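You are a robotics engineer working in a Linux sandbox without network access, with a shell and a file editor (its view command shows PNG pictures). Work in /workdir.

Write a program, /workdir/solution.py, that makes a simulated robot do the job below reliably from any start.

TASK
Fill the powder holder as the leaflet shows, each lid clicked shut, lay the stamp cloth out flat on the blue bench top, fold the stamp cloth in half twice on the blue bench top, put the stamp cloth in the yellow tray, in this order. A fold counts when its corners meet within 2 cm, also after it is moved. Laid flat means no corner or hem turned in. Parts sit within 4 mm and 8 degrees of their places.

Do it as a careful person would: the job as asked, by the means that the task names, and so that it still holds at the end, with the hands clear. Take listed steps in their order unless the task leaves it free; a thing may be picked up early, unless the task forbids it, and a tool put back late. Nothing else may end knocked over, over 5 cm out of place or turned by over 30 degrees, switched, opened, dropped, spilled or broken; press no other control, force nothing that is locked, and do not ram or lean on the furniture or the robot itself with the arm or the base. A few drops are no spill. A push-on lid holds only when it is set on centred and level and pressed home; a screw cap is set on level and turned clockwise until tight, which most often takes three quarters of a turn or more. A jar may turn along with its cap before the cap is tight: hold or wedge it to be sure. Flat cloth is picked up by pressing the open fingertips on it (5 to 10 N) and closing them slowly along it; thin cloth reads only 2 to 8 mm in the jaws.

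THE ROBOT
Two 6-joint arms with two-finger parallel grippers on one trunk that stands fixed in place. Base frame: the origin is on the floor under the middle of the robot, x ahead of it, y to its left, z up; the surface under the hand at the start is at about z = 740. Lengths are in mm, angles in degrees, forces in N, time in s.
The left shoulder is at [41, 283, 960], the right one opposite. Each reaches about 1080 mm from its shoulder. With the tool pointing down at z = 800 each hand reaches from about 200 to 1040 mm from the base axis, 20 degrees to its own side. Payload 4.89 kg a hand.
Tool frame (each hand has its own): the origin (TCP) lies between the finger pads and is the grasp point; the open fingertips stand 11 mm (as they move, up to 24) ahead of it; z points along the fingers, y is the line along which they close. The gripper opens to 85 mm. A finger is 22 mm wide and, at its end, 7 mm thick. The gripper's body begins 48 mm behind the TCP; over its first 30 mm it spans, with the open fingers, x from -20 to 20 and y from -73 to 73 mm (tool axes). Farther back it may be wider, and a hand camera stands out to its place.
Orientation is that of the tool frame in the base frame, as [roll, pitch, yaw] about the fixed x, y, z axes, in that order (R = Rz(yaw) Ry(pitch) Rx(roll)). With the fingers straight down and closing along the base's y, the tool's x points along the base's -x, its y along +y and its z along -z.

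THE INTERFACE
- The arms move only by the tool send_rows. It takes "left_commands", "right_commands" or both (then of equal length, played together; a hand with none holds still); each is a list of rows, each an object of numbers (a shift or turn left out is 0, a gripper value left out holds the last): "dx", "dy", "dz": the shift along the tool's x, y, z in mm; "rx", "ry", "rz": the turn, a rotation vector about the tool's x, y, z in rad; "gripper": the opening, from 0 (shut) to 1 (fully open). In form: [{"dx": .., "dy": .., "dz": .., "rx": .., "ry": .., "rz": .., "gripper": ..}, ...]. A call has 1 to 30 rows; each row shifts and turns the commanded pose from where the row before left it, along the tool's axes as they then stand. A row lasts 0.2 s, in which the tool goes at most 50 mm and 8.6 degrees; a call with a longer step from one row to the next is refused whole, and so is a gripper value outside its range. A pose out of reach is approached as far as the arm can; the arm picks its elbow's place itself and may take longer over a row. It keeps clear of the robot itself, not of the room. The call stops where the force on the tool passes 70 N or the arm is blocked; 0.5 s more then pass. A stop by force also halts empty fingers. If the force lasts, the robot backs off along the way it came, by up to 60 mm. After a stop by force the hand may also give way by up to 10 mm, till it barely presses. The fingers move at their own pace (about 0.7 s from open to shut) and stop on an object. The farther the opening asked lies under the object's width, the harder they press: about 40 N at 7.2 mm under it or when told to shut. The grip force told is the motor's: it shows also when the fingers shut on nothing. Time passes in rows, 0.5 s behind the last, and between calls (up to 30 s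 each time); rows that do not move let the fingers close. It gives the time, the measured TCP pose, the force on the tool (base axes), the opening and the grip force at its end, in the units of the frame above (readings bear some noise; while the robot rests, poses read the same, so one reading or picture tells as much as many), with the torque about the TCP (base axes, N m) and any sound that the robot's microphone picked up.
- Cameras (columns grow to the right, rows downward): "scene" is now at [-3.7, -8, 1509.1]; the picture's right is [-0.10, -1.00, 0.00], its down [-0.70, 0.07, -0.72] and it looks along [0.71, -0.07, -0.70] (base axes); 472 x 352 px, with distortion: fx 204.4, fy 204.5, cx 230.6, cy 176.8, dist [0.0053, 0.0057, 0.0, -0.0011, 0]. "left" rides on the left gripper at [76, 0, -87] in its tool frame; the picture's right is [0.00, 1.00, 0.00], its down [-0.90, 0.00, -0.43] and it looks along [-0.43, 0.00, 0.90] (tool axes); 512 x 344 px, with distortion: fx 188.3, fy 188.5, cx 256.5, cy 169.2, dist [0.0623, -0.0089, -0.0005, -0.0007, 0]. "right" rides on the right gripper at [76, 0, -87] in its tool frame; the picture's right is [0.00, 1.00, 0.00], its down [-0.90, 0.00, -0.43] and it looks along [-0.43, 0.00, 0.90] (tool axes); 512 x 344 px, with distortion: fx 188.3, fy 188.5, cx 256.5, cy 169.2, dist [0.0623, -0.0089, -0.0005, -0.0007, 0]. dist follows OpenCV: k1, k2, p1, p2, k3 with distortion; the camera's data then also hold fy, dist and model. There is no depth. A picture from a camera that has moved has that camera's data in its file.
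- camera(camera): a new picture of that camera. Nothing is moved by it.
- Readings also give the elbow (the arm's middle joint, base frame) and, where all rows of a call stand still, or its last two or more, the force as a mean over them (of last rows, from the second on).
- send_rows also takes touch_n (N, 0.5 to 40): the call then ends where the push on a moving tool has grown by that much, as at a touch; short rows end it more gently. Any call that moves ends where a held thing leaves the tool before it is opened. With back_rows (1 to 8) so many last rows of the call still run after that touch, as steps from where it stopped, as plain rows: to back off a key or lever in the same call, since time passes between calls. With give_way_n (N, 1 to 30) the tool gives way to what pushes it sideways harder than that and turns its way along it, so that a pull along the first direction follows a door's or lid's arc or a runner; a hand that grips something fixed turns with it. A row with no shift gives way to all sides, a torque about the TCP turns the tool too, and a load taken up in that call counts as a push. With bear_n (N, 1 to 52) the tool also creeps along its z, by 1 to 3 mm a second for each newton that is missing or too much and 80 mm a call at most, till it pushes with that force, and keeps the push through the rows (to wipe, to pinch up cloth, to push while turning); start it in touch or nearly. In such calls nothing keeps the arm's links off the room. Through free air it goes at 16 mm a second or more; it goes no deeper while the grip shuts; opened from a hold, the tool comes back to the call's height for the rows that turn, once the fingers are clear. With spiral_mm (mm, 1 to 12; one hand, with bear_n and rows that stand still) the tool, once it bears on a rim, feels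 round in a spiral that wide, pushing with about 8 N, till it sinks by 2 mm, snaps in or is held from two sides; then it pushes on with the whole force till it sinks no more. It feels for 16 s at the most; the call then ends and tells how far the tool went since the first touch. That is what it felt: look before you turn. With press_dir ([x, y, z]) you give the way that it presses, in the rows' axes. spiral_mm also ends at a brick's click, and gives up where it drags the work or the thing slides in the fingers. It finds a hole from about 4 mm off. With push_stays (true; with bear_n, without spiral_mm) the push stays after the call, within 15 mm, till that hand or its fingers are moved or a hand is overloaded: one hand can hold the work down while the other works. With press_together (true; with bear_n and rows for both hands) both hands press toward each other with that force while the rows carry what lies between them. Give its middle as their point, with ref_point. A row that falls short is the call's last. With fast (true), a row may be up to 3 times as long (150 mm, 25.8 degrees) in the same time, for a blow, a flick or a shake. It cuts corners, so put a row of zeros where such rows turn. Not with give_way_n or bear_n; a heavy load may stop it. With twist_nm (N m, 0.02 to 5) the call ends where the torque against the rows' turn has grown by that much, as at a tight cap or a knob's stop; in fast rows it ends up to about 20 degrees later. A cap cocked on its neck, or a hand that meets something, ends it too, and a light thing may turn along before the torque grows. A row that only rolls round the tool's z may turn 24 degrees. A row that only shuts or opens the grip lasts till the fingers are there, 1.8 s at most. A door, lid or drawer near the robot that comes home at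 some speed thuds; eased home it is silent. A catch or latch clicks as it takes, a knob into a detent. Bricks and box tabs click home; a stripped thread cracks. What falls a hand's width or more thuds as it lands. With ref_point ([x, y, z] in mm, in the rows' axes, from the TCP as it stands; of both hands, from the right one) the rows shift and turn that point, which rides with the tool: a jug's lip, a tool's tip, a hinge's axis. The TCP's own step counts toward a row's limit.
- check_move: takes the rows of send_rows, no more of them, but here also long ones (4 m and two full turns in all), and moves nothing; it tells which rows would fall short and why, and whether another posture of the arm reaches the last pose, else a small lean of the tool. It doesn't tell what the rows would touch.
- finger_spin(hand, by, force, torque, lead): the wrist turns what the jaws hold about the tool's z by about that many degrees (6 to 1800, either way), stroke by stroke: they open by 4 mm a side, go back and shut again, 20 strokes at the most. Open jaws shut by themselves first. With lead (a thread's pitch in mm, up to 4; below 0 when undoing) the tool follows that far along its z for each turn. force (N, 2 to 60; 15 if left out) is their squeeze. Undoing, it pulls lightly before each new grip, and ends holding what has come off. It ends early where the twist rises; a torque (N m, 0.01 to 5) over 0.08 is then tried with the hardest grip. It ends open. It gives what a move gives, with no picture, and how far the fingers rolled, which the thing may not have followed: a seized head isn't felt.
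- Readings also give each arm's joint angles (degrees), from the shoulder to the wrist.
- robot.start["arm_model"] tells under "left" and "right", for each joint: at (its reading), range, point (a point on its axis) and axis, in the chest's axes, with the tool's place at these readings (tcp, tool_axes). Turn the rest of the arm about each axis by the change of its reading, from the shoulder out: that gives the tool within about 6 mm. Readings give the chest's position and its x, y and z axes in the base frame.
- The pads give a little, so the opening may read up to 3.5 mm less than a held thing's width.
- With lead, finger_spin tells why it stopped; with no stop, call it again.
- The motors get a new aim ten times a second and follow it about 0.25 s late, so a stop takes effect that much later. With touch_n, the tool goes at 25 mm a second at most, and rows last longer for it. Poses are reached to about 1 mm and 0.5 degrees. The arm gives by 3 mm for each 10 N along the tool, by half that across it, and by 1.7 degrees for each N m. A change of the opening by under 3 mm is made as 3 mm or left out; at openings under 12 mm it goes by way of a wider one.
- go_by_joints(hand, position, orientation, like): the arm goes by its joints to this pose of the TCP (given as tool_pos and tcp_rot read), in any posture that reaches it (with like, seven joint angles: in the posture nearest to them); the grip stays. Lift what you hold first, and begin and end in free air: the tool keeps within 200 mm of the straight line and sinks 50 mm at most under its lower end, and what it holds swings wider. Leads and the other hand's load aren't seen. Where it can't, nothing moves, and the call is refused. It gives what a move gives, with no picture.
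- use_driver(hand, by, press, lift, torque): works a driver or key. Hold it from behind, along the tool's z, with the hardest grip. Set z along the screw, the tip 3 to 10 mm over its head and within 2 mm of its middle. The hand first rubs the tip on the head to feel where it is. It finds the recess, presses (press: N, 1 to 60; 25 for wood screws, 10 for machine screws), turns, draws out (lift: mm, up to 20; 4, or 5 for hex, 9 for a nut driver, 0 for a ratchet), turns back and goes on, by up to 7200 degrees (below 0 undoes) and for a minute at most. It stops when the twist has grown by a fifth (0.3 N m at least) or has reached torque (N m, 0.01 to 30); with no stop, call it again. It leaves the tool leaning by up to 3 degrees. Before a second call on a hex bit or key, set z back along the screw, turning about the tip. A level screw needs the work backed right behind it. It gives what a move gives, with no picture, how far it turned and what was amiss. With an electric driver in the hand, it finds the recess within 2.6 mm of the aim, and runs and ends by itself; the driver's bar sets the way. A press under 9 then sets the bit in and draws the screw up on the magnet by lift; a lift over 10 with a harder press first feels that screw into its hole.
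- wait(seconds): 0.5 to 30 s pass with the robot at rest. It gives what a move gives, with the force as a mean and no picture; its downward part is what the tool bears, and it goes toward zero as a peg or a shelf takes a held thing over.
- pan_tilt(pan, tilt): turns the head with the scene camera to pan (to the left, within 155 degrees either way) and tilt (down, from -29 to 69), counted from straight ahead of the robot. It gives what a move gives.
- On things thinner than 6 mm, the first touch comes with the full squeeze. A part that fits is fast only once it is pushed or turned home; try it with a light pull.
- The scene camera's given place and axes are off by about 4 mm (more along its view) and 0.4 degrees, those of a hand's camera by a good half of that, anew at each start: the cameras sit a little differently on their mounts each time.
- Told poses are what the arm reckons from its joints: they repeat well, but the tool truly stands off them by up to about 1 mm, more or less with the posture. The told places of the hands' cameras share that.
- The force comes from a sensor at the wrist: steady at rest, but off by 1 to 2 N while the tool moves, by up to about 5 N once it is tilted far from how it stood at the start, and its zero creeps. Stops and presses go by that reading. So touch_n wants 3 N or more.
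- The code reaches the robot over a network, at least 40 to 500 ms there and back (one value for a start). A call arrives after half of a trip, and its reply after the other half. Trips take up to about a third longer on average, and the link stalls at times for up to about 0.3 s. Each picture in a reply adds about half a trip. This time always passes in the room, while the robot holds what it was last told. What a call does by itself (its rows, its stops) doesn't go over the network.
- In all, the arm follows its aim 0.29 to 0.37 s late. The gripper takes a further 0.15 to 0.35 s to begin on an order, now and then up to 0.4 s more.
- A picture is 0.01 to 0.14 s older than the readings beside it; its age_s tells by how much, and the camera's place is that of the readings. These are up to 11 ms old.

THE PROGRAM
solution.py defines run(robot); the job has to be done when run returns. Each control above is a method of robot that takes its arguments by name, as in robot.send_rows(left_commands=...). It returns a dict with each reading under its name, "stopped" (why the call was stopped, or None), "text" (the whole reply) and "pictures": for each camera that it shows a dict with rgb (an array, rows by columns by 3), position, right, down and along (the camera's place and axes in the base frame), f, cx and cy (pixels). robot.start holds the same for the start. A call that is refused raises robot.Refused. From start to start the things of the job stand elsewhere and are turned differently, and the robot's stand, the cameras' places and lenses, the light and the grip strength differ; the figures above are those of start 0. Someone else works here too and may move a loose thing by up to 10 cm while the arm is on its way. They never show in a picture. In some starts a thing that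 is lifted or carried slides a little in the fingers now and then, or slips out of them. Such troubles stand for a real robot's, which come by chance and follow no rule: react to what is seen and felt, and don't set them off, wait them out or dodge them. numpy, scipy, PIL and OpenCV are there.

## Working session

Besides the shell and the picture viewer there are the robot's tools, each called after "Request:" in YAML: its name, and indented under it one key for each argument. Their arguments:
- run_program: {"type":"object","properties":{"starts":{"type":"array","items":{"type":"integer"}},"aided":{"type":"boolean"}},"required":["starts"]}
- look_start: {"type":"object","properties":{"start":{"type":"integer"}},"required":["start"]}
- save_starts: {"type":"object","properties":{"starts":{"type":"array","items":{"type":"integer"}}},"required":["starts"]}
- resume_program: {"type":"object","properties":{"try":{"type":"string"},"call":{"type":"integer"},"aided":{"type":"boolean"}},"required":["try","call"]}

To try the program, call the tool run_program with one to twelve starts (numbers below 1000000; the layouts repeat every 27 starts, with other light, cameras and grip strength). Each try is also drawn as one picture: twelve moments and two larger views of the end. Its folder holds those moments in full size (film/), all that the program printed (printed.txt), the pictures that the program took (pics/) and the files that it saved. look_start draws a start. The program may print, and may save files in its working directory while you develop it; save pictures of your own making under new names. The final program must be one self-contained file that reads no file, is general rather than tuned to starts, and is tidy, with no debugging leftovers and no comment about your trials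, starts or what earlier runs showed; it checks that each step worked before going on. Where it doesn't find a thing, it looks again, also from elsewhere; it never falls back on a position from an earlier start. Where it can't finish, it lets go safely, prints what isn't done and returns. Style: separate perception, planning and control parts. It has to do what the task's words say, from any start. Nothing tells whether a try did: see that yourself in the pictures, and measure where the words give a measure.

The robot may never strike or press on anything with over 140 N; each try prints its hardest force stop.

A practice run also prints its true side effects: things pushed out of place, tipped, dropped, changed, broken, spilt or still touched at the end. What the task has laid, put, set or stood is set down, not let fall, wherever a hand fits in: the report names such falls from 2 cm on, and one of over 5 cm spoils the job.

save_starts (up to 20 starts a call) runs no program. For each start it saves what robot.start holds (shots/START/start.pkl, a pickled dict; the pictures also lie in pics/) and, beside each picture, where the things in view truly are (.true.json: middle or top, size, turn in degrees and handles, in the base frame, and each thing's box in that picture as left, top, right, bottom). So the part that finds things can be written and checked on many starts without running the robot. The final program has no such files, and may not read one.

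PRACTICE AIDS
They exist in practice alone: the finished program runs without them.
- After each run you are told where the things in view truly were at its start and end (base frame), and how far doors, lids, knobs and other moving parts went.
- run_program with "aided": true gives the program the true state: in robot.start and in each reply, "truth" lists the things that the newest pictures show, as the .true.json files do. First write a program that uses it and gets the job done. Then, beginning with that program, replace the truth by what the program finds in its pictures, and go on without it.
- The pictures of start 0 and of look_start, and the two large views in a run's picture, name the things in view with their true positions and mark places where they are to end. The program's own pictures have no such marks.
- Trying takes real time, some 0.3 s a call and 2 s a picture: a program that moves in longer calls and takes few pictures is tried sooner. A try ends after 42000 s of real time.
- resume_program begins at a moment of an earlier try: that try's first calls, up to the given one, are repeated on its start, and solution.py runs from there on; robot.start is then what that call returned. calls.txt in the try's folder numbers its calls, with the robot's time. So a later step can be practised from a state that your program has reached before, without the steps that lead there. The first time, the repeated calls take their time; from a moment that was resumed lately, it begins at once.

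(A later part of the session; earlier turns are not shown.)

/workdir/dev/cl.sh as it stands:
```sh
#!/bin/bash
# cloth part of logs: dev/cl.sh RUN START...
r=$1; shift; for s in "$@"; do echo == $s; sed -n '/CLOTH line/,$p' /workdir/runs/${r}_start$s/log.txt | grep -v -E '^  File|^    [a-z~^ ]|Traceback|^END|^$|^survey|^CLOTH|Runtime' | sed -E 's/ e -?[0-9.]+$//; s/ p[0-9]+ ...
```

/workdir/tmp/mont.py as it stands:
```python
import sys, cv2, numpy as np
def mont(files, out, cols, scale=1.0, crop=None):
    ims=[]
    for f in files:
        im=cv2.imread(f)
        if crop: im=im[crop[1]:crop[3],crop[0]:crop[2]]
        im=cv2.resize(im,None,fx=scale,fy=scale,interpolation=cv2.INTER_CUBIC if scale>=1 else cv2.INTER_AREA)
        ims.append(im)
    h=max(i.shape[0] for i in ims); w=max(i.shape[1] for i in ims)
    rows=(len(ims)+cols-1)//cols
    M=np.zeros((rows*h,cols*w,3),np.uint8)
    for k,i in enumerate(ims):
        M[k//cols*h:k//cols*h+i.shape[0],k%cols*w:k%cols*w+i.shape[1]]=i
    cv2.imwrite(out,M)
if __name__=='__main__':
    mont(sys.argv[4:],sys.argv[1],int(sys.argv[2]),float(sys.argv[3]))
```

```bash
cd /workdir && W=170 dev/cl.sh 018 610 611 612 613 614 | grep -v trail
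```

```text
== 610
L00 t366 0.360 [199,49,227,216] g28 | [[183,-14,1],[235,-70,1],[195,-224,1],[19,-151,1]] o0.37 h46 d [76,159,190,213,210,230]
  pinch ('heap',[[238,-61],[184,-199]],[[-17,10],[118,0]])
L01 t411 0.695 [232,166,277,235] g15 | [[68,182,1],[196,134,1],[246,-114,12],[14,-81,1]] o0.71 h39 d [136,253,234,268,345,281]
  pinch ('hem',[[221,-88],[32,-49]],[[20,10],[-6,20]])
L02 t453 0.935 [275,246,269,241] g15 | [[19,-114,1],[23,128,5],[290,128,1],[311,-107,1]] o0.94 h19 d [242,267,235,292,363,371]
LAY_BY_HEM
L03 t468 0.993 [291,243,293,244] g5 | [[-18,-115,-6],[-20,129,2],[270,130,10],[275,-111,1]] o0.99 h10 d [244,290,241,293,378,380]
  take 65 [1.6,1.9] [2,1]
L04 t498 1.006 [295,244,295,243] g7 | [[302,-113,2],[300,131,1],[5,128,1],[5,-116,1]] o1 h8 d [244,295,244,297,382,384]
FOLD
L05 t511 1.005 [295,242,295,245] g6 | [[280,-119,2],[283,126,1],[-12,129,1],[-17,-114,-5]] o1 h7 d [245,295,243,297,383,384]
  take 65 [1.6,1.6] [1,1]
  end [260,111,12,0,1.6] [262,-99,13,0,1.6]
L06 t533 0.509 [245,148,248,147] g5 | [[281,-119,1],[282,126,1],[274,129,7],[280,-118,3]] o0.51 h11 d [245,10,247,2,248,244]
FOLD
  shove [-230,-118] 90
L07 t546 0.500 [243,147,246,146] g6 | [[223,84,1],[-20,91,-6],[-25,83,4],[222,82,3]] o0.51 h9 d [243,13,247,3,248,242]
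  take 65 [2.9,2.4] [7,4]
  end [198,66,11,-1,2.9] [195,-35,10,0,2.4]
L08 t566 0.259 [150,123,152,123] g4 | [[231,82,1],[226,83,8],[231,75,6],[230,81,3]] o0.26 h17 d [8,9,6,2,8,6]
STOW
  shove [-195,-77] 92
L09 t583 0.257 [148,123,152,123] g4 | [[-22,74,-3],[-24,68,6],[-16,74,4],[-22,73,1]] o0.26 h18 d [11,10,6,4,9,7]
  take 65 [4] [8]
L10 t614 0.239 [148,116,143,119] g6 | [[75,-310,18],[84,-309,19],[83,-304,14],[76,-307,18]] o0.26 h27 d [9,7,8,3,10,8]
DONE
== 611
L00 t439 0.325 [214,133,69,208] g56 | [[160,9,3],[222,-28,1],[201,-187,12],[34,-83,1]] o0.34 h60 d [72,160,197,156,200,195]
  pinch ('heap',[[221,-19],[187,-172]],[[-10,0],[134,0]])
L01 t480 0.652 [247,176,209,235] g26 | [[62,87,4],[230,120,1],[250,-100,9],[16,-79,1]] o0.66 h36 d [171,221,235,172,265,292]
  pinch ('hem',[[233,-74],[32,-48]],[[8,10],[-4,20]])
L02 t525 0.908 [264,244,270,242] g12 | [[18,-144,1],[3,96,5],[243,122,1],[295,-106,1]] o0.9 h21 d [240,241,233,279,348,355]
LAY_BY_HEM
L03 t540 0.924 [285,242,259,244] g14 | [[-14,-147,-1],[-23,94,0],[223,112,1],[279,-118,1]] o0.92 h16 d [241,246,236,294,351,368]
  take 65 [2,1.7] [6,4]
L04 t571 1.004 [293,249,296,241] g5 | [[297,-109,2],[311,130,2],[17,157,1],[0,-87,1]] o1 h6 d [239,295,244,297,386,379]
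FOLD
L05 t587 1.004 [295,242,293,248] g7 | [[279,-88,2],[274,153,2],[-21,156,0],[-17,-88,-5]] o1 h6 d [241,295,244,296,386,377]
  take 65 [1.7,1.7] [2,2]
  end [255,133,10,0,1.7] [258,-71,10,0,1.7]
L06 t610 0.503 [242,146,250,146] g4 | [[280,-87,2],[276,153,2],[268,155,9],[267,-86,3]] o0.52 h14 d [240,10,241,13,242,239]
  pinch ('hem',[[240,138],[245,-76]],[[-91,0],[93,0]])
L07 t644 1.005 [291,243,297,248] g5 | [[10,-104,1],[13,138,2],[307,139,1],[306,-108,1]] o1 h7 d [242,294,247,296,383,382]
LAY_BY_HEM
L08 t660 1.001 [291,243,293,247] g5 | [[-18,-105,-8],[-21,137,0],[276,142,4],[276,-104,1]] o1 h5 d [242,297,246,294,384,382]
  take 65 [1.7,1.7] [5,1]
L09 t692 1.012 [298,246,295,242] g4 | [[296,-111,2],[298,132,4],[0,138,1],[-2,-109,1]] o0.99 h8 d [243,298,247,298,386,384]
FOLD
L10 t707 1.012 [297,246,295,243] g5 | [[278,-113,2],[281,131,4],[-16,137,-3],[-20,-109,1]] o1 h8 d [244,297,246,298,385,384]
  take 65 [1.7,1.7] [4,3]
  end [263,111,9,-10,1.7] [255,-96,11,-10,1.7]
L11 t731 0.508 [247,148,248,145] g5 | [[278,-113,2],[282,131,3],[273,132,9],[267,-114,2]] o0.52 h15 d [244,10,246,11,245,245]
FOLD
  shove [-233,-121] 91
L12 t745 0.503 [244,147,246,145] g5 | [[218,86,2],[-23,90,-9],[-28,80,2],[219,74,3]] o0.5 h15 d [241,15,247,12,246,242]
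  take 65 [2.5,2.5] [7,6]
  end [192,60,10,-21,2.5] [187,-39,9,-21,2.5]
L13 t767 0.265 [152,124,154,125] g7 | [[226,87,3],[213,79,10],[219,73,4],[228,76,3]] o0.27 h29 d [16,10,9,11,15,16]
STOW
  shove [-191,-71] 88
L14 t787 0.264 [147,126,152,127] g6 | [[-29,75,-6],[-22,61,8],[-16,68,2],[-18,76,0]] o0.26 h29 d [21,11,8,12,16,17]
  take 65 [4.5] [8]
L15 t818 0.258 [174,114,149,125] g17 | [[131,-276,18],[152,-289,25],[154,-286,14],[150,-278,5]] o0.27 h32 d [25,11,12,23,25,22]
  pinch ('corner',[[140,-310]],[[-48,0]])
L16 t850 0.325 [242,71,258,167] g79 | [[140,-66,18],[311,-48,10],[123,-25,3],[82,-105,1]] o0.32 h52 d [172,189,89,71,46,236]
  pinch ('hem',[[121,-142],[307,-53]],[[29,20],[44,10]])
   TROUBLE ("the hands are in each other's way",)  pic 66
L17 t868 0.321 [247,77,247,163] g77 | [[140,-66,18],[311,-48,10],[123,-25,3],[82,-105,1]] o0.32 h52 d [172,189,89,71,46,236]
  pinch ('heap',[[146,-44],[134,-149]],[[-39,0],[72,10]])
L18 t904 0.321 [180,154,265,77] g33 | [[243,87,14],[126,129,42],[225,125,11],[221,-108,13]] o0.32 h42 d [127,103,233,196,42,256]
LAY_BY_HEM
L19 t925 0.321 [156,157,255,94] g26 | [[83,44,13],[1,130,42],[83,86,12],[-24,-118,13]] o0.33 h42 d [122,97,230,194,42,250]
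  take 65 [2.5,2.5] [8,3]
L20 t960 0.611 [362,302,256,59] g93 | [[111,31,10],[254,156,2],[216,-5,1],[275,-157,1]] o0.6 h31 d [190,165,163,249,111,313]
  pinch ('heap',[[140,33],[284,-130]],[[6,0],[70,0]])
== 612
L00 t457 0.259 [216,205,4,195] g24 | [[139,-93,4],[207,-127,1],[193,-271,19],[75,-147,17]] o0.26 h44 d [76,145,171,84,186,134]
  pinch ('corner',[[50,-173]],[[-11,0]])
L01 t499 0.261 [166,146,175,95] g26 | [[197,-45,1],[177,-144,1],[232,-154,1],[352,-91,2]] o0.26 h55 d [101,55,135,161,114,182]
  pinch ('corner',[[331,-114]],[[46,10]])
L02 t535 0.316 [294,67,211,138] g26 | [[114,-105,16],[100,-175,8],[181,-148,28],[335,-53,7]] o0.31 h54 d [71,87,182,227,80,264]
  pinch ('heap',[[147,-60],[115,-158]],[[-85,0],[46,10]])
L03 t575 0.625 [235,173,264,185] g16 | [[275,32,1],[232,-99,20],[31,-138,13],[4,46,1]] o0.62 h32 d [139,204,186,271,297,270]
  pinch ('heap',[[28,25],[48,-119]],[[-38,0],[52,0]])
L04 t617 0.587 [217,186,249,175] g9 | [[39,-21,3],[67,-137,6],[211,-77,16],[206,76,11]] o0.59 h29 d [119,156,153,193,181,254]
  pinch ('hem',[[37,-2],[246,52]],[[12,20],[13,10]])
L05 t658 0.557 [255,147,228,188] g12 | [[241,143,8],[126,139,6],[141,-41,14],[263,-43,12]] o0.56 h30 d [115,180,122,187,209,227]
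LAY_BY_HEM
L06 t676 0.599 [253,178,226,182] g6 | [[105,145,2],[-21,137,1],[-6,-40,13],[127,-43,9]] o0.59 h27 d [126,178,133,189,216,233]
  take 65 [1.5,2.9] [3,7]
L07 t711 0.836 [249,233,246,250] g5 | [[56,119,1],[301,128,1],[306,-51,1],[65,-89,2]] o0.82 h15 d [245,179,243,208,302,320]
  pinch ('hem',[[287,91],[69,83]],[[4,0],[0,10]])
L08 t750 0.904 [263,244,265,246] g5 | [[243,-125,2],[262,116,5],[34,148,1],[10,-95,11]] o0.9 h12 d [241,230,244,235,343,328]
LAY_BY_HEM
L09 t767 0.904 [265,245,264,244] g5 | [[214,-112,2],[223,128,5],[-8,151,1],[-20,-94,11]] o0.9 h12 d [240,232,245,234,344,329]
  take 65 [1.5,2] [4,6]
L10 t802 1.011 [296,244,293,247] g4 | [[17,-133,1],[2,112,1],[297,135,2],[313,-109,1]] o1 h5 d [245,295,244,296,387,381]
FOLD
L11 t818 1.014 [297,244,294,247] g4 | [[-11,-133,1],[-17,112,-2],[279,124,2],[287,-121,1]] o1 h5 d [245,296,245,298,387,383]
L12 t833 1.011 [299,245,292,246] g5 | [[-13,-134,1],[-19,111,-6],[275,126,2],[285,-120,1]] o1 h6 d [245,294,246,298,388,381]
  take 65 [1.5,1.5] [0,4]
  end [258,103,11,0,1.5] [274,-106,10,0,1.5]
L13 t856 0.516 [248,146,249,150] g3 | [[290,-121,9],[274,125,5],[275,126,1],[289,-120,1]] o0.52 h9 d [246,4,246,8,247,245]
  pinch ('hem',[[242,107],[258,-113]],[[-88,0],[93,0]])
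L14 t897 0.930 [273,241,269,249] g4 | [[293,-104,2],[272,123,1],[17,140,1],[15,-104,5]] o0.91 h24 d [227,255,244,278,368,342]
LAY_BY_HEM
L15 t914 0.959 [290,249,268,242] g8 | [[280,-95,1],[254,132,7],[-18,137,-8],[-13,-107,4]] o0.95 h23 d [228,272,244,293,377,358]
  take 65 [2,1.5] [4,4]
L16 t947 1.012 [294,247,297,245] g8 | [[3,-88,1],[24,149,1],[316,132,3],[300,-111,1]] o1 h9 d [237,292,243,297,382,379]
FOLD
L17 t965 1.010 [293,247,297,244] g8 | [[-13,-87,-3],[-4,151,1],[289,146,3],[283,-97,1]] o1 h9 d [238,293,243,296,381,379]
L18 t980 1.010 [296,244,293,248] g12 | [[-16,-89,-6],[-14,148,-6],[276,157,3],[280,-87,1]] o1 h6 d [237,290,244,296,381,376]
  take 65 [2,1.5] [1,3]
  end [257,137,11,0,1.5] [261,-71,12,0,1.5]
== 613
L00 t485 0.328 [215,133,69,210] g56 | [[160,-41,3],[222,-78,1],[201,-237,12],[34,-133,1]] o0.34 h60 d [72,160,197,156,200,195]
  pinch ('heap',[[221,-67],[186,-221]],[[-8,0],[131,0]])
L01 t530 0.706 [238,183,240,241] g12 | [[53,119,1],[230,128,5],[252,-103,1],[18,-82,1]] o0.71 h30 d [177,232,234,204,298,298]
LAY_BY_HEM
L02 t546 0.744 [246,190,238,252] g10 | [[-22,120,-5],[155,160,7],[225,-62,1],[-21,-83,-3]] o0.75 h28 d [181,232,246,203,306,300]
  take 65 [2.9,2] [1,5]
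L03 t577 0.852 [245,246,252,245] g4 | [[314,92,3],[76,106,3],[69,-113,3],[316,-112,1]] o0.86 h14 d [238,219,247,204,319,324]
  pinch ('hem',[[299,-77],[81,-77]],[[-17,20],[2,20]])
L04 t617 0.902 [259,246,265,245] g11 | [[33,132,1],[25,-105,11],[262,-133,1],[294,88,1]] o0.9 h19 d [237,238,223,264,350,331]
LAY_BY_HEM
L05 t633 0.901 [256,246,268,244] g16 | [[-18,130,-7],[-19,-106,7],[221,-123,1],[249,97,1]] o0.89 h15 d [236,240,221,269,348,336]
  take 65 [2,2] [3,4]
L06 t665 1.007 [294,243,297,245] g8 | [[314,130,1],[312,-110,3],[19,-119,1],[19,121,1]] o0.98 h10 d [240,293,240,295,386,373]
FOLD
L07 t679 1.006 [295,245,297,244] g10 | [[281,130,1],[277,-111,3],[-16,-117,-3],[-14,120,-1]] o0.99 h9 d [241,293,237,295,386,371]
  take 65 [1.7,2] [1,1]
  end [262,112,10,0,1.7] [261,-97,13,0,1.7]
L08 t700 0.511 [248,147,247,149] g4 | [[281,129,1],[277,-111,1],[276,-117,12],[274,125,10]] o0.53 h12 d [240,12,242,12,246,236]
FOLD
  shove [-232,-121] 90
L09 t713 0.502 [244,146,247,147] g4 | [[-21,88,-3],[219,78,1],[224,77,12],[-18,79,7]] o0.51 h12 d [240,12,242,13,245,237]
  take 65 [2.9,2.9] [0,2]
  end [205,62,12,-20,2.3] [201,-38,10,-20,2.3]
L10 t733 0.259 [150,124,150,122] g4 | [[232,80,10],[223,79,1],[228,78,5],[232,74,5]] o0.26 h20 d [12,6,5,7,6,11]
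STOW
  shove [-200,-72] 90
L11 t751 0.262 [150,126,149,124] g4 | [[-21,68,6],[-17,58,-8],[-19,64,0],[-14,68,1]] o0.26 h19 d [17,10,6,8,7,13]
  take 65 [4.3] [7]
L12 t782 0.241 [141,119,145,123] g10 | [[199,-429,18],[194,-445,17],[198,-430,11],[200,-427,13]] o0.26 h34 d [16,16,4,5,7,19]
DONE
== 614
L00 t393 0.324 [214,130,69,209] g59 | [[160,-41,3],[222,-78,1],[201,-237,12],[34,-133,1]] o0.34 h60 d [72,160,197,156,200,195]
  pinch ('heap',[[220,-67],[187,-222]],[[-7,0],[132,0]])
L01 t435 0.729 [243,158,299,243] g22 | [[112,207,1],[233,102,1],[238,-119,8],[14,-69,1]] o0.74 h31 d [160,221,229,292,349,277]
LAY_BY_HEM
L02 t452 0.873 [260,204,302,253] g13 | [[-13,207,0],[161,137,1],[220,-85,3],[-23,-85,-3]] o0.86 h29 d [187,229,243,292,373,288]
  take 65 [1.6,2] [4,0]
L03 t481 1.011 [293,244,297,246] g3 | [[238,157,2],[-9,143,1],[9,-154,1],[254,-136,1]] o1 h5 d [247,297,245,293,386,383]
  shove [14,0] 0
L04 t491 0.997 [295,241,294,243] g5 | [[245,156,2],[-1,141,1],[15,-152,1],[260,-136,1]] o1 h7 d [246,293,245,292,384,380]
FOLD
L05 t505 1.007 [295,244,295,245] g4 | [[233,144,2],[-15,143,0],[-18,-151,-2],[228,-151,1]] o0.99 h5 d [248,294,246,295,387,381]
L06 t518 0.993 [294,242,294,240] g4 | [[227,145,2],[-20,143,-2],[-20,-151,-6],[225,-150,1]] o0.96 h5 d [247,294,245,295,385,381]
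  take 65 [1.6,1.6] [1,1]
  end [212,124,10,0,1.6] [207,-133,9,0,1.6]
L07 t539 0.507 [294,121,302,122] g7 | [[229,144,2],[223,141,5],[218,-152,5],[225,-150,1]] o0.5 h14 d [7,293,8,294,296,291]
FOLD
  shove [-192,-136] 93
L08 t554 0.501 [291,121,298,122] g7 | [[-25,84,-5],[-23,76,0],[269,75,4],[267,83,1]] o0.5 h14 d [9,292,8,292,294,290]
  take 65 [2.3,2.7] [5,4]
  end [246,63,12,0,2.3] [243,-12,10,0,2.3]
L09 t576 0.264 [150,126,149,129] g5 | [[272,81,3],[274,73,4],[279,77,2],[276,84,1]] o0.27 h26 d [8,6,7,5,8,11]
  pinch ('corner',[[255,61]],[[47,0]])
L10 t608 0.316 [192,97,259,132] g38 | [[336,100,9],[322,101,8],[150,128,1],[118,115,2]] o0.33 h38 d [14,174,34,218,188,204]
  pinch ('heap',[[151,102],[311,92]],[[-54,0],[60,30]])
L11 t648 0.420 [227,116,282,132] g30 | [[227,-103,2],[216,-82,3],[236,105,1],[166,119,1]] o0.43 h35 d [23,188,71,230,208,207]
LAY_BY_HEM
L12 t665 0.436 [227,125,278,137] g33 | [[99,-102,2],[82,-85,2],[106,106,1],[41,114,1]] o0.45 h28 d [24,192,65,223,208,203]
  take 65 [2.3,2.3] [6,3]
L13 t698 0.528 [305,120,304,132] g15 | [[173,-131,1],[213,-151,3],[172,137,4],[194,161,9]] o0.51 h16 d [44,290,32,292,268,312]
  pinch ('heap',[[279,135],[280,-124]],[[44,0],[-54,0]])
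L14 t738 0.517 [293,121,295,136] g23 | [[133,-121,3],[183,-138,1],[120,142,2],[148,174,5]] o0.52 h22 d [52,287,42,295,263,313]
LAY_BY_HEM
L15 t756 0.497 [298,107,288,138] g10 | [[-21,-118,1],[30,-136,2],[-40,139,-25],[-26,171,-1]] o0.51 h21 d [54,285,42,289,259,312]
  take 65 [2.3,2] [6,1]
L16 t787 0.544 [291,92,287,181] g32 | [[246,-137,4],[160,-64,1],[264,120,5],[247,153,1]] o0.56 h32 d [112,211,37,290,257,233]
  pinch ('heap',[[234,118],[225,-114]],[[6,0],[-52,0]])
L17 t821 0.571 [276,70,270,246] g29 | [[258,-96,8],[32,-20,3],[257,154,8],[234,178,1]] o0.57 h31 d [238,284,33,275,250,282]
  pinch ('hem',[[54,5],[248,-68]],[[-18,10],[-10,0]])
L18 t858 0.899 [260,247,265,241] g5 | [[261,-109,8],[257,135,8],[23,142,1],[21,-102,1]] o0.89 h9 d [244,234,244,240,345,334]
LAY_BY_HEM
L19 t874 0.901 [265,248,262,241] g5 | [[222,-108,8],[221,135,8],[-14,143,-1],[-17,-101,-4]] o0.9 h9 d [243,235,244,239,344,335]
  take 65 [1.6,1.6] [4,1]
L20 t906 1.019 [298,245,297,244] g4 | [[-1,-118,4],[-2,127,5],[293,130,9],[296,-115,1]] o0.99 h9 d [245,295,245,297,384,383]
FOLD
L21 t921 1.015 [295,245,297,244] g4 | [[-15,-116,3],[-6,129,5],[287,122,9],[281,-123,1]] o1 h9 d [245,293,245,296,384,381]
L22 t934 1.013 [295,243,297,245] g4 | [[-17,-115,3],[-7,129,5],[287,122,9],[280,-124,1]] o1 h9 d [244,294,246,297,385,382]
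L23 t950 1.014 [296,243,297,245] g5 | [[-17,-114,3],[-8,129,5],[286,122,9],[279,-124,1]] o1 h9 d [243,294,246,296,384,382]
   TROUBLE ('the cloth does not slide to the edge',)  pic 80
```

```bash
cd /workdir && W=170 dev/cl.sh 018 615 616 623 | grep -v trail; grep -h TROUBLE runs/018_start*/log.txt
```

```text
== 615
L00 t382 0.327 [214,134,69,208] g55 | [[160,-41,3],[222,-78,1],[201,-237,12],[34,-133,1]] o0.34 h60 d [72,160,197,156,200,195]
  pinch ('heap',[[221,-67],[187,-222]],[[-6,10],[132,0]])
L01 t425 0.829 [250,238,249,237] g10 | [[6,74,1],[246,94,1],[254,-124,6],[12,-130,1]] o0.83 h22 d [240,218,242,204,317,323]
LAY_BY_HEM
L02 t438 0.841 [251,241,246,241] g8 | [[-21,73,-2],[224,90,1],[227,-130,8],[-19,-130,-1]] o0.85 h21 d [245,220,246,203,320,327]
  take 65 [2.3,1.6] [-1,0]
L03 t471 0.862 [250,245,251,247] g4 | [[306,84,3],[62,89,3],[57,-119,1],[303,-123,3]] o0.87 h10 d [244,208,246,207,321,320]
  pinch ('hem',[[290,-89],[70,-87]],[[-18,20],[1,20]])
L04 t506 0.995 [292,246,289,244] g5 | [[11,94,1],[23,-151,4],[310,-136,4],[304,108,1]] o0.99 h12 d [245,287,244,293,377,382]
LAY_BY_HEM
L05 t520 0.996 [296,245,287,243] g5 | [[-19,94,-7],[-21,-150,2],[274,-147,3],[275,96,1]] o0.98 h7 d [244,295,243,294,379,384]
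  take 65 [2.1,2.1] [-1,0]
L06 t550 1.012 [295,245,296,245] g5 | [[315,123,1],[314,-119,1],[19,-121,1],[17,123,1]] o1 h7 d [242,295,244,298,383,383]
FOLD
L07 t565 1.005 [295,245,293,245] g5 | [[278,127,1],[282,-116,1],[-14,-121,-2],[-18,122,-7]] o1 h6 d [243,296,243,296,383,383]
  take 65 [2.1,1.6] [-1,0]
  end [261,107,14,1,2.1] [267,-104,11,0,1.6]
L08 t586 0.516 [247,148,249,150] g4 | [[282,127,1],[283,-116,1],[282,-118,4],[282,127,3]] o0.51 h8 d [243,3,245,2,245,243]
  pinch ('hem',[[247,112],[248,-106]],[[-92,0],[92,0]])
L09 t624 0.489 [255,137,245,144] g9 | [[257,129,1],[247,-119,1],[298,-121,2],[296,125,1]] o0.5 h17 d [248,51,246,39,253,248]
LAY_BY_HEM
L10 t642 0.485 [253,135,248,146] g8 | [[78,131,1],[68,-118,1],[122,-119,2],[115,127,1]] o0.51 h17 d [249,54,246,37,253,249]
  take 65 [6.9,11.5] [2,0]
L11 t673 0.533 [246,152,254,154] g11 | [[169,136,4],[150,-110,6],[164,-120,1],[170,128,1]] o0.52 h15 d [246,17,248,8,256,238]
LAY_BY_HEM
L12 t690 0.522 [248,149,252,150] g10 | [[-23,136,4],[-20,-108,6],[-5,-118,1],[-19,128,-7]] o0.52 h15 d [244,18,246,14,254,236]
  take 65 [2.3,2.8] [4,2]
L13 t722 0.513 [250,144,249,150] g11 | [[315,126,1],[315,-119,1],[299,-129,3],[312,115,5]] o0.52 h16 d [245,18,244,12,255,234]
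  pinch ('heap',[[188,107],[185,-107]],[[-47,0],[47,0]])
L14 t761 0.540 [261,202,243,113] g15 | [[77,71,2],[150,-162,1],[159,-131,1],[177,115,1]] o0.54 h19 d [244,32,246,109,218,278]
LAY_BY_HEM
L15 t779 0.541 [258,203,242,114] g13 | [[-20,77,-1],[-19,-166,-1],[-1,-138,1],[92,90,1]] o0.54 h19 d [243,33,246,112,215,279]
  take 65 [2.1,1.6] [-1,0]
L16 t810 1.011 [292,247,299,243] g4 | [[312,122,1],[302,-122,1],[4,-110,1],[21,135,1]] o1 h5 d [244,298,245,291,385,380]
FOLD
L17 t825 1.008 [297,243,291,247] g5 | [[278,139,1],[281,-107,1],[-17,-110,-3],[-14,135,-4]] o1 h4 d [246,298,245,292,386,381]
  take 65 [1.6,1.6] [-1,0]
  end [265,117,11,0,1.6] [263,-92,13,0,1.6]
L18 t847 0.515 [246,149,247,150] g4 | [[278,139,1],[281,-107,1],[280,-109,3],[280,135,6]] o0.52 h9 d [246,3,244,6,248,242]
FOLD
  shove [-234,-137] 90
L19 t860 0.504 [243,145,247,149] g4 | [[-24,72,-7],[220,72,1],[222,72,3],[-22,73,2]] o0.51 h8 d [244,2,244,9,246,242]
  take 65 [2.8,2.8] [3,2]
  end [198,52,9,-21,2.3] [198,-49,9,-20,2.3]
L20 t881 0.262 [150,124,153,124] g5 | [[227,68,6],[221,72,1],[223,72,3],[227,68,3]] o0.28 h20 d [8,2,5,3,6,7]
STOW
  shove [-194,-70] 90
L21 t900 0.264 [150,125,151,126] g6 | [[-22,59,5],[-26,54,-5],[-26,56,-2],[-22,60,0]] o0.26 h19 d [11,3,6,5,8,8]
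  take 65 [3.9] [5]
== 616
L00 t410 0.323 [212,134,70,206] g55 | [[160,-41,3],[222,-78,1],[201,-237,12],[34,-133,1]] o0.34 h60 d [72,160,197,156,200,195]
  pinch ('heap',[[220,-66],[185,-220]],[[-8,0],[131,0]])
L01 t451 0.711 [241,150,304,240] g20 | [[102,205,1],[239,110,1],[242,-106,2],[15,-75,1]] o0.71 h30 d [166,216,229,293,341,290]
LAY_BY_HEM
L02 t468 0.752 [253,156,299,250] g23 | [[-19,206,-6],[153,159,1],[223,-52,3],[-20,-86,-4]] o0.76 h29 d [178,222,245,292,353,299]
  take 65 [1.6,1.6] [5,-1]
L03 t499 1.010 [293,245,295,246] g6 | [[239,159,2],[-6,153,3],[-2,-145,1],[244,-137,3]] o1 h7 d [245,298,246,296,387,382]
  shove [19,0] 0
L04 t510 1.001 [295,242,293,244] g5 | [[255,159,2],[12,152,2],[14,-143,1],[259,-138,3]] o1 h7 d [243,295,245,297,386,380]
FOLD
L05 t524 0.999 [294,244,291,244] g5 | [[231,153,2],[-14,152,2],[-18,-142,-1],[228,-143,3]] o0.99 h7 d [245,294,246,296,386,381]
  take 65 [1.6,1.6] [6,1]
  end [211,136,8,0,1.6] [210,-122,9,0,1.6]
L06 t546 0.508 [297,120,301,122] g6 | [[238,152,2],[222,155,6],[222,-141,4],[228,-143,3]] o0.53 h16 d [16,296,6,295,293,298]
FOLD
  shove [-198,-147] 92
L07 t560 0.502 [292,122,295,122] g5 | [[-22,82,-4],[-25,67,0],[269,68,4],[271,75,3]] o0.51 h16 d [15,294,7,293,291,296]
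  shove [4,-8] 2
L08 t570 0.501 [294,122,291,123] g4 | [[-20,76,-4],[-23,61,0],[271,69,4],[273,76,3]] o0.51 h16 d [15,294,7,293,291,296]
  take 65 [2.4,2.8] [6,0]
  end [244,57,12,0,2.4] [247,-18,11,0,2.4]
L09 t591 0.270 [148,137,145,128] g12 | [[271,59,5],[280,41,6],[277,69,3],[279,75,2]] o0.28 h26 d [20,28,6,18,11,34]
  pinch ('corner',[[257,53]],[[47,0]])
L10 t620 0.334 [247,63,223,151] g58 | [[325,87,10],[303,60,1],[329,108,4],[91,162,6]] o0.35 h38 d [35,54,244,245,22,235]
  pinch ('hem',[[303,82],[113,134]],[[-9,10],[2,20]])
L11 t659 0.289 [246,140,239,41] g30 | [[306,122,3],[216,106,19],[242,108,7],[270,-123,1]] o0.3 h55 d [92,28,232,247,65,235]
LAY_BY_HEM
  tow refused
  pinch ('hem',[[240,104],[290,-90]],[[-72,0],[124,0]])
L12 t700 0.400 [303,201,68,182] g11 | [[116,7,7],[275,143,2],[133,-26,1],[251,-160,13]] o0.39 h39 d [209,220,178,214,37,304]
  pinch ('heap',[[144,-45],[269,-144]],[[19,0],[62,10]])
L13 t736 0.283 [189,175,208,44] g38 | [[247,132,1],[155,78,1],[266,121,4],[225,-99,33]] o0.28 h34 d [106,119,225,234,22,193]
  pinch ('corner',[[144,61]],[[-17,0]])
L14 t756 0.277 [191,175,206,46] g33 | [[236,133,1],[159,81,1],[255,123,3],[224,-98,31]] o0.29 h31 d [92,104,224,233,21,192]
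  pinch ('corner',[[147,58]],[[-22,0]])
L15 t790 0.291 [242,82,152,169] g41 | [[136,79,1],[310,111,3],[139,116,16],[222,48,1]] o0.29 h40 d [176,171,108,91,40,108]
  pinch ('heap',[[207,133],[160,27]],[[-89,0],[57,10]])
L16 t830 0.315 [275,154,238,59] g51 | [[208,-81,21],[195,18,1],[176,119,7],[134,34,1]] o0.31 h30 d [101,102,95,138,203,63]
  pinch ('heap',[[156,33],[252,-106]],[[-2,0],[99,0]])
L17 t863 0.584 [195,213,227,185] g18 | [[252,-25,40],[105,-30,1],[57,113,3],[236,110,31]] o0.56 h41 d [152,150,181,136,241,194]
  pinch ('corner',[[112,-80]],[[53,0]])
L18 t895 0.315 [194,178,193,89] g50 | [[126,96,1],[239,71,7],[134,112,19],[160,115,1]] o0.31 h35 d [115,113,31,38,25,90]
  pinch ('heap',[[171,187],[294,110]],[[-57,0],[39,30]])
== 623
L00 t415 0.326 [217,127,106,173] g46 | [[142,-59,1],[221,-75,1],[204,-245,1],[46,-168,1]] o0.34 h60 d [80,170,175,145,196,198]
  pinch ('heap',[[208,-79],[182,-230]],[[4,0],[143,0]])
L01 t459 0.754 [272,149,302,248] g26 | [[95,201,1],[236,147,1],[259,-109,1],[18,-84,3]] o0.76 h34 d [150,257,242,295,350,317]
LAY_BY_HEM
L02 t478 0.953 [280,237,293,241] g14 | [[-21,203,-7],[212,169,1],[221,-87,1],[-23,-88,-1]] o0.95 h15 d [235,256,244,291,377,348]
  take 65 [1.6,1.9] [1,4]
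L03 t511 1.007 [295,245,294,243] g4 | [[242,161,3],[-2,146,8],[8,-145,2],[256,-134,1]] o1 h11 d [244,291,248,295,385,380]
FOLD
L04 t528 1.009 [296,246,294,244] g4 | [[230,150,3],[-15,145,7],[-19,-145,-1],[229,-146,1]] o1 h11 d [245,290,248,296,386,379]
  take 65 [1.6,1.6] [1,3]
  end [207,132,9,-20,1.6] [213,-129,8,-20,1.6]
L05 t550 0.511 [294,122,303,123] g6 | [[231,149,3],[218,149,8],[227,-145,4],[229,-146,1]] o0.54 h15 d [13,294,3,295,294,295]
FOLD
  shove [-192,-141] 93
L06 t565 0.501 [287,123,299,122] g5 | [[-23,84,-7],[-24,70,-4],[267,79,4],[269,81,1]] o0.5 h13 d [14,291,4,292,290,293]
  shove [4,-9] 2
L07 t578 0.500 [299,123,284,123] g4 | [[-20,77,-7],[-22,64,-3],[267,80,4],[269,83,1]] o0.52 h13 d [13,289,4,289,287,291]
  take 65 [2.4,2.9] [6,5]
  end [239,64,10,-11,2.4] [252,-12,12,-11,2.9]
L08 t602 0.263 [152,122,146,130] g4 | [[258,84,6],[265,75,9],[276,84,5],[277,86,1]] o0.27 h26 d [11,14,4,19,18,18]
  pinch ('corner',[[258,62]],[[48,0]])
L09 t639 0.324 [228,61,228,154] g32 | [[328,95,11],[329,90,12],[333,107,7],[119,157,1]] o0.34 h29 d [5,18,219,218,13,220]
  pinch None
BRING_NEAR
  shove [-83,-119] 0
L10 t654 0.330 [222,73,226,149] g28 | [[245,-24,12],[246,-29,13],[251,-11,7],[40,40,1]] o0.34 h26 d [5,19,217,215,15,217]
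  pinch ('heap',[[52,15],[233,-28]],[[-63,10],[35,0]])
L11 t694 0.337 [237,51,252,157] g36 | [[222,-91,27],[220,-109,11],[237,-105,12],[235,134,1]] o0.35 h29 d [24,17,239,226,25,243]
LAY_BY_HEM
L12 t714 0.334 [246,60,238,142] g10 | [[87,-62,16],[86,-83,3],[108,-67,9],[20,157,1]] o0.35 h17 d [24,27,240,229,22,248]
  take 65 [2.9,2.9] [6,3]
L13 t752 0.612 [309,262,200,121] g25 | [[213,-66,1],[197,-96,2],[81,77,1],[293,180,3]] o0.6 h28 d [34,208,235,258,194,292]
  pinch ('hem',[[292,138],[111,50]],[[20,0],[26,10]])
L14 t795 0.840 [248,247,255,229] g17 | [[42,146,12],[28,-94,3],[242,-110,3],[244,132,8]] o0.82 h20 d [240,214,242,202,324,312]
LAY_BY_HEM
L15 t811 0.840 [251,248,253,226] g20 | [[-14,149,11],[-22,-93,-2],[192,-103,3],[188,136,11]] o0.82 h19 d [242,214,239,202,325,310]
  take 65 [1.6,1.6] [2,0]
L16 t844 1.012 [299,244,293,246] g6 | [[299,132,2],[299,-113,2],[2,-116,1],[1,128,2]] o1 h7 d [245,297,244,298,386,383]
FOLD
L17 t861 1.013 [299,244,294,244] g5 | [[283,129,1],[280,-117,2],[-16,-115,1],[-15,128,2]] o1 h7 d [246,296,243,298,385,383]
  take 65 [1.6,1.6] [4,0]
  end [265,111,9,-10,1.6] [261,-99,10,-10,1.6]
L18 t884 0.512 [245,146,252,148] g4 | [[286,128,2],[280,-118,3],[272,-117,6],[277,128,4]] o0.52 h14 d [246,8,245,9,245,246]
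  pinch ('hem',[[251,114],[245,-103]],[[-94,0],[90,0]])
L19 t921 0.932 [273,245,268,247] g6 | [[10,135,1],[12,-111,1],[287,-108,1],[295,107,1]] o0.92 h20 d [246,275,215,286,368,357]
LAY_BY_HEM
L20 t937 0.977 [272,247,295,248] g14 | [[-18,134,-7],[-21,-111,-4],[272,-113,1],[269,119,1]] o0.99 h16 d [245,293,232,287,381,370]
  take 65 [1.6,1.9] [1,0]
   TROUBLE ('the hand was stopped on its way',) ruby jar l20 err[-0.2, 1.3] w41.5 pic 26
   TROUBLE ('something is in the way of the fingers',)  pic 55
   TROUBLE ("the hands are in each other's way",)  pic 66
   TROUBLE ('the teal jar is not where it was',)  pic 23
   TROUBLE ('the cloth does not slide to the edge',)  pic 80
```

```bash
cd /workdir && python3 tmp/mont.py tmp/a.png 5 0.6 runs/018_start608/top_09.png runs/018_start608/top_10.png runs/018_start611/top_14.png runs/018_start611/top_15.png runs/018_start610/top_10.png runs/018_start613/top_11.png runs/018_start613/top_12.png runs/018_start616/top_08.png runs/018_start616/top_09.png runs/018_start623/top_08.png; python3 -c "
from PIL import Image; print(Image.open('tmp/a.png').size, Image.open('runs/018_start608/top_09.png').size)"; cat dev/trace.py | head -60; cat dev/devlib.py | head -70
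```

```text
(1140, 458) (380, 380)
# ---- development tracing
TRUE = {}; NOW = {}; N = [0]; PICS = []
NAME = {p: (p.name.replace(' jar', ' powder jar').replace(' lid', ' jar lid').replace('dabber', 'anti static dabber').replace('brush', 'powder brush')) for p in PARTS}
def blook(self, hand):
    p = self.robot.camera(camera=hand); self.state = dict(self.state, truth=p.get('truth', [])); TRUE.update(truth(self))
    v = self.view = View(p['pictures'][hand], self.cast[hand], self.mount.get(hand)); self.cast[hand] = v.cast; self.pic = p['pictures'][hand]
    PICS.append(dict(pic=self.pic, hand=hand, mount=self.mount.get(hand), cast=v.cast, truth=truth(self), clock=self.state['clock'])); pickle.dump(PICS[-1], open(f'pic_{len(PICS):03d}.pkl', 'wb'))
    return v
Body.look = blook
def hook(cls, name, after, before=None):
    f = getattr(cls, name)
    def g(self, *a, **k):
        if before: before(self, *a, **k)
        r = f(self, *a, **k); after(self, r, *a, **k); return r
    setattr(cls, name, g)
def send(self, rows, **o):
    ok = _send(self, rows, **o); s = self.state
    if not ok and ('touch_n' not in o or 'as much as was asked' not in str(s['stopped'])) and 'spiral_mm' not in o: log('   !', round(s['clock'], 1), str(s['stopped'])[:110], [l[:110] for l in s['text'].split('\n') if 'reach' in l])
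    if NOW.get('pose') is not None and ('touch_n' in o or 'bear_n' in o):
        h = next(iter(rows)); NOW['text'] += ' %s%s' % ('T' if 'touch_n' in o else 'B%d' % o['bear_n'], (self.pose(h) - NOW['pose'])[:3].round(1).tolist()) + ('*' if s.get('heard') else '')
        if 'spiral_mm' in o and 'it sank and bears' not in str(s['stopped']): NOW['text'] += ' <' + str(s['stopped'])[28:120] + '>'
    return ok
Body.send = send
_T = Trouble.__init__
def T_(self, *a): _T(self, *a); log('   TROUBLE', a, NOW.get('text', ''), 'pic', len(PICS)); NOW.update(pose=None, text='')
Trouble.__init__ = T_
def err(name, xy): return (np.array(xy) - TRUE[name]['centre'][:2]).round(1).tolist() if name in TRUE else '?'
hook(World, 'update', lambda s, r, v: log('survey', r, 'pic', len(PICS), 'front', s.front, 'worst', max([0] + [int(np.linalg.norm(err(NAME[p], q))) for p, q in s.loose.items() if NAME[p] in TRUE])))
hook(HolderWork, 'calibrate', lambda s, r, h: (h in s.body.mount and not NOW.get(h)) and (NOW.update({h: 1}), log('mount', h, s.body.mount[h].round(2).tolist())))
hook(HolderWork, 'slide', lambda s, r, c, g: log('holder', s.world.holder.centre.round(), round(s.world.holder.turn), err('powder holder', s.world.holder.centre), 'cost %.1f' % c(s.world.holder.centre[None], np.array([s.world.holder.turn]))[0], 't', round(s.body.state['clock'])))
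def picked(s, r, part, carry, end): NOW['text'] = f"{part.name} {r.hand[0]}{-r.pick[4]:.0f} err{err(NAME[part], s.world.loose[part])} w{s.body.width(r.hand)}"
hook(HolderWork, 'pick', picked)
def sighted(s, r, hand, near):
    if NOW.get('part'): NOW['pose'] = grip_pose(s.world.seat(NOW['part']) + UP * NOW['part'].hold, NOW['part'].width, *NOW['carry'].place[3:5]); NOW['part'] = None
hook(HolderWork, 'sight_holder', sighted)
hook(HolderWork, 'insert', lambda *a: NOW.update(pose=None), lambda s, part, carry: NOW.update(part=part, carry=carry))
hook(HolderWork, 'press_shut', lambda s, r, *a: NOW.update(text=NOW['text'] + ' pressed ' + s.body.heard))
_shows = shows_at
def shows_at(view, part, foot):
    points = at_height(foot[:2] + plan_grid((-1, -1), (1.1, 1.1), 0.25) * part.disc / 2, foot[2] + part.height)
    NOW['text'] += ' seen %.2f' % view.sample(view.likeness(part.colour), points).mean(); return _shows(view, part, foot)
hook(HolderWork, 'advance', lambda s, r, p: (log(round(s.body.state['clock']), NOW['text']), NOW.update(text='')))


import time, os, pickle, re
T0 = time.time()
START = int((re.findall(r'start(\d+)', os.getcwd()) or [0])[-1])
def log(*a):
    with open('log.txt', 'a') as f: print(*[np.round(x, 1).tolist() if isinstance(x, (np.ndarray, float)) else x for x in a], file=f)
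_send = Body.send
def send(self, rows, **o):
    ok = _send(self, rows, **o)
    if not ok: log('   !', round(self.state['clock'], 1), [l[:150] for l in self.state['text'].split('\n') if 'reach' in l or 'stop' in l])
    return ok
Body.send = send
def truth(b): return {t['name']: t for t in b.state.get('truth', [])}
def rep(b, tag, hands=HANDS):
    log(f"{tag} t={b.state['clock']:.1f}/{time.time()-T0:.0f}", *[f"| {h[0]} {np.round(b.pose(h)).astype(int).tolist()} F={np.round(b.force(h),1).tolist()} w={b.width(h)}" for h in hands])
def cl(b, tag):
    t = truth(b).get('stamp cloth')
    if not t: log('  ', tag, 'no truth'); return None
    c = np.array(t['own_corners'])
    log('  ', tag, (c-[0,0,740]).astype(int).tolist(), 'open', t['lies_open'], 'top', t['top_z'], 'sides', np.round(np.linalg.norm(c-np.roll(c,-1,0),axis=1)).astype(int).tolist())
    return c
def snap(b, view, name, c, r=190):
    g = plan_grid((c[0]-r, c[1]-r), (c[0]+r, c[1]+r), 1.0)[::-1, ::-1]
    im = np.clip(view.sample(view.rgb, at_height(g, 742))*1.3, 0, 255).astype(np.uint8)
    t = truth(b).get('stamp cloth')
    for k, p in enumerate(t['own_corners'] if t else []):
        q = (int(c[1]+r-1-p[1]), int(c[0]+r-1-p[0])); cv2.circle(im, q, 2, (255,255,0), -1)
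    cv2.putText(im, f'{START} {name}', (5,15), 0, .5, (255,255,255), 1)
    cv2.imwrite(f'top_{name}.png', im[..., ::-1])
```

View /workdir/tmp/a.png

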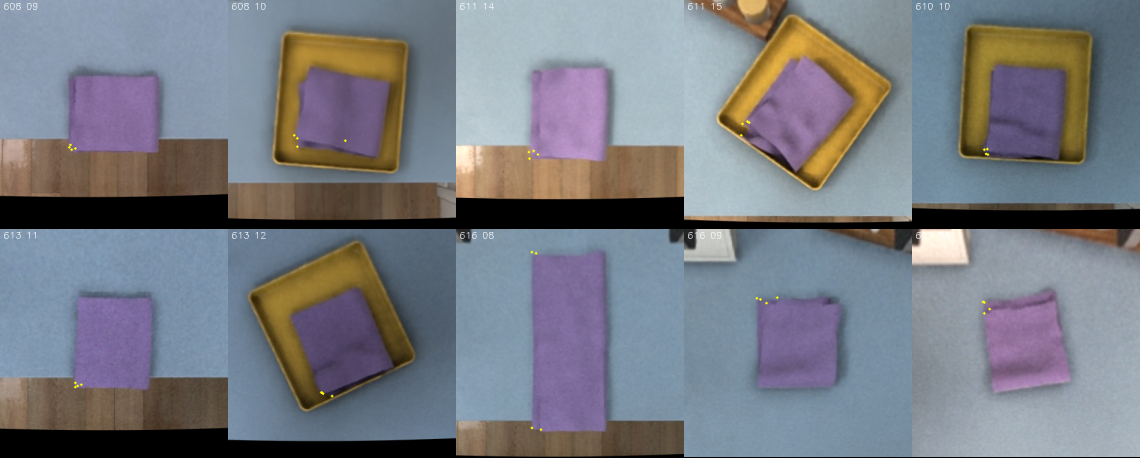

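```bash
cd /workdir && ls runs/018_start610 | head -30 | tr '\n' ' '; tail -22 runs/018_start610/calls.txt | cut -c1-260; cat tmp/q.py; cat src/a_geometry.py
```

```text
calls.txt film film.png log.txt pic_001.pkl pic_002.pkl pic_003.pkl pic_004.pkl pic_005.pkl pic_006.pkl pic_007.pkl pic_008.pkl pic_009.pkl pic_010.pkl pic_011.pkl pic_012.pkl pic_013.pkl pic_014.pkl pic_015.pkl pic_016.pkl pic_017.pkl pic_018.pkl pic_019.pkl pic_020.pkl pic_021.pkl pic_022.pkl pic_023.pkl pic_024.pkl pic_025.pkl pic_026.pkl 299 562.9 s send_rows
300 565.9 s send_rows
301 566.0 s camera
302 569.0 s send_rows
303 569.1 s camera
304 573.0 s send_rows
305 574.4 s send_rows
306 575.9 s send_rows
307 579.3 s send_rows
308 580.8 s send_rows
309 583.0 s send_rows
310 583.1 s camera
311 587.6 s send_rows
312 590.7 s send_rows
313 592.5 s send_rows
314 596.4 s send_rows
315 600.8 s send_rows
316 605.9 s send_rows
317 608.8 s send_rows
318 610.5 s send_rows
319 613.7 s send_rows
320 613.8 s camera
import sys,glob,pickle,json
for f in sorted(glob.glob('/workdir/src/*.py')): exec(compile(open(f).read(),f,'exec'))
def pics(pat):
    for f in sorted(glob.glob(f'/workdir/runs/{pat}/pic_*.pkl')):
        p=pickle.load(open(f,'rb')); p['id']=f.split('/')[-2][-3:]+':'+f[-7:-4]; yield p
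def view(p): return View(p['pic'],p['cast'],p['mount'])
def hold(p):
    t=p['truth'].get('powder holder'); return t and Block(t['centre'],758,HOLDER_HALF,t['yaw'])
import collections
import itertools

import cv2
import numpy as np
from scipy import ndimage, optimize
from scipy.spatial.transform import Rotation

# ======================================================================================
# Geometry. A pose is [x, y, z, yaw, lean, cant]: at zero angles the fingers point down
# and close along y, with the camera on the robot's side; a negative lean swings the
# fingertips toward the camera's side.
# ======================================================================================

HANDS = ('left', 'right')
SIDE = {'left': 1.0, 'right': -1.0}
UP = np.array([0.0, 0.0, 1.0])
FINGERS_DOWN = np.diag([-1.0, 1.0, -1.0])
OPEN = 85.0


def unit(v):
    return np.asarray(v, float) / max(np.linalg.norm(v), 1e-9)


def wrap(degrees):
    return (degrees + 180.0) % 360.0 - 180.0


def heading(degrees):
    a = np.radians(degrees)
    return np.stack([np.cos(a), np.sin(a)], -1)


def bearing(v):
    v = np.asarray(v)
    return np.degrees(np.arctan2(v[..., 1], v[..., 0]))


def left_of(v):
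    return np.stack([-v[..., 1], v[..., 0]], -1)


def turned(v, degrees):
    way = heading(degrees)
    return np.asarray(v) * way[..., :1] + left_of(np.asarray(v)) * way[..., 1:]


def at_height(xy, z):
    xy = np.asarray(xy, float)[..., :2]
    return np.concatenate([xy, np.broadcast_to(np.asarray(z, float)[..., None], xy.shape[:-1] + (1,))], -1)


def axes_of(pose):
    """The tool's axes (as columns) for one pose or an array of poses."""
    angles = np.asarray(pose, float)[..., 3:] * [1, -1, 1]
    rotation = Rotation.from_euler('ZYX', angles.reshape(-1, 3), degrees=True).as_matrix()
    return (rotation @ FINGERS_DOWN).reshape(angles.shape[:-1] + (3, 3))


def pose_from(position, axes):
    angles = Rotation.from_matrix(axes @ FINGERS_DOWN).as_euler('ZYX', degrees=True)
    return np.concatenate([position, angles * [1, -1, 1]])


def pose_with(local, world, yaw, lean=0.0, cant=0.0):
    """The pose that brings the tool's point `local` to the point `world`."""
    angles = np.stack(np.broadcast_arrays(yaw, lean, cant), -1).astype(float)
    axes = axes_of(np.concatenate([np.zeros_like(angles), angles], -1))
    position = world - (axes @ np.asarray(local, float)[..., None])[..., 0]
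    return np.concatenate(np.broadcast_arrays(position, angles), -1)


def tip_pose(tip, pitch, yaw, lean=0.0, turn=0.0):
    """The pose with the shut fingertips at `tip`, pitched ahead from (yaw, lean), then turned about the vertical."""
    axes = axes_of([0, 0, 0, turn, pitch, 0]) @ FINGERS_DOWN @ axes_of([0, 0, 0, yaw, lean, 0])
    return pose_from(np.asarray(tip, float) - tip_ahead(0) * axes[:, 2], axes)


def shifted(pose, dx=0.0, dy=0.0, dz=0.0):
    return np.asarray(pose, float) + [dx, dy, dz, 0, 0, 0]


def tip_ahead(opening):
    """How far the fingertips stand ahead of the TCP."""
    return float(np.interp(opening, [0, 15, 30, 45, 60, 72, 85], [23.9, 24.1, 23.2, 21.6, 18.6, 15.3, 10.7]))


def arm_posture(hand, pose):
    """Stretch of the arm (mm), roll of its last joint, bearing of its plane, and its two wrist points."""
    pose = np.asarray(pose, float)
    axes = axes_of(pose)
    shoulder = np.array([60.0, 420.0 * SIDE[hand], 960.0])
    outer = pose[..., :3] - 242.0 * axes[..., 2]
    span = outer - shoulder
    aside = np.arcsin(np.minimum(1.0, 134.0 / np.hypot(span[..., 0], span[..., 1])))
    plane = bearing(span) + SIDE[hand] * np.degrees(aside)
    link = np.cross(axes[..., 2], at_height(heading(plane + 90), 0.0))
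    link /= np.linalg.norm(link, axis=-1, keepdims=True)
    inner = outer - 100.0 * link
    ahead = ((inner - shoulder)[..., :2] * heading(plane)).sum(-1)
    roll = np.degrees(np.arctan2((np.cross(link, axes[..., 0]) * axes[..., 2]).sum(-1),
                                 -(link * axes[..., 0]).sum(-1)))
    return np.hypot(ahead, inner[..., 2] - shoulder[2]), roll, plane, inner, outer


def unwound(hand, pose):
    """The same pose, its yaw counted so that going between two such poses keeps the roll in range."""
    pose = np.array(pose, float)
    _, roll, plane, _, _ = arm_posture(hand, pose)
    pose[..., 3] = roll + plane + wrap(pose[..., 3] - roll - plane)
    return pose


def wrist_bend(hand, pose):
    """The reading of the first wrist joint, which grows as the fingers point ahead close to the robot."""
    stretch, _, plane, inner, outer = arm_posture(hand, pose)
    chord = np.arccos(np.clip((inner[..., 2] - 960.0) / stretch, -1, 1))
    forearm = chord + np.arccos(np.clip((stretch ** 2 + 392.0 ** 2 - 425.0 ** 2) / (2 * 392.0 * stretch), -1, 1))
    link = outer - inner
    return np.degrees(forearm + np.arctan2(link[..., 2], (link[..., :2] * heading(plane)).sum(-1)))


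def within_reach(hand, pose, spare=0.0):
    stretch, roll, _, _, _ = arm_posture(hand, pose)
    return (stretch < 808.0 - spare) & (np.abs(roll) < 170.0 - spare / 3) & (wrist_bend(hand, pose) < 265.0)


class Block:
    """Something that stands on the bench: an upright box with rounded corners."""

    def __init__(self, centre, top, half=(0.0, 0.0), turn=0.0, radius=0.0):
        self.centre, self.top, self.turn, self.radius = np.array(centre[:2], float), top, turn, radius
        self.half = np.array(half, float)

    def at(self, local):
        """Where points given along and across the box lie."""
        return self.centre + turned(np.asarray(local, float), self.turn)

    def gap(self, points):
        """Distance from the outline, seen from above."""
        beyond = np.abs(turned(np.asarray(points)[..., :2] - self.centre, -self.turn)) - self.half
        return np.linalg.norm(np.maximum(beyond, 0), axis=-1) + np.minimum(beyond.max(-1), 0) - self.radius

    def distance(self, points):
        return np.hypot(np.maximum(self.gap(points), 0), np.maximum(points[..., 2] - self.top, 0))


class Heap(Block):
    """A block with the convex outline of some points."""

    def __init__(self, points, top):
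        super().__init__(points.mean(0), top)
        hull = cv2.approxPolyDP(cv2.convexHull(np.float32(points)), 3.0, True)[:, 0]
        outward = heading(bearing(np.roll(hull, -1, 0) - hull) - 90)
        self.outward = outward * np.sign(outward[0] @ (hull[0] - self.centre))
        self.limits = (self.outward * hull).sum(1)

    def gap(self, points):
        return (np.asarray(points)[..., :2] @ self.outward.T - self.limits).max(-1)
```

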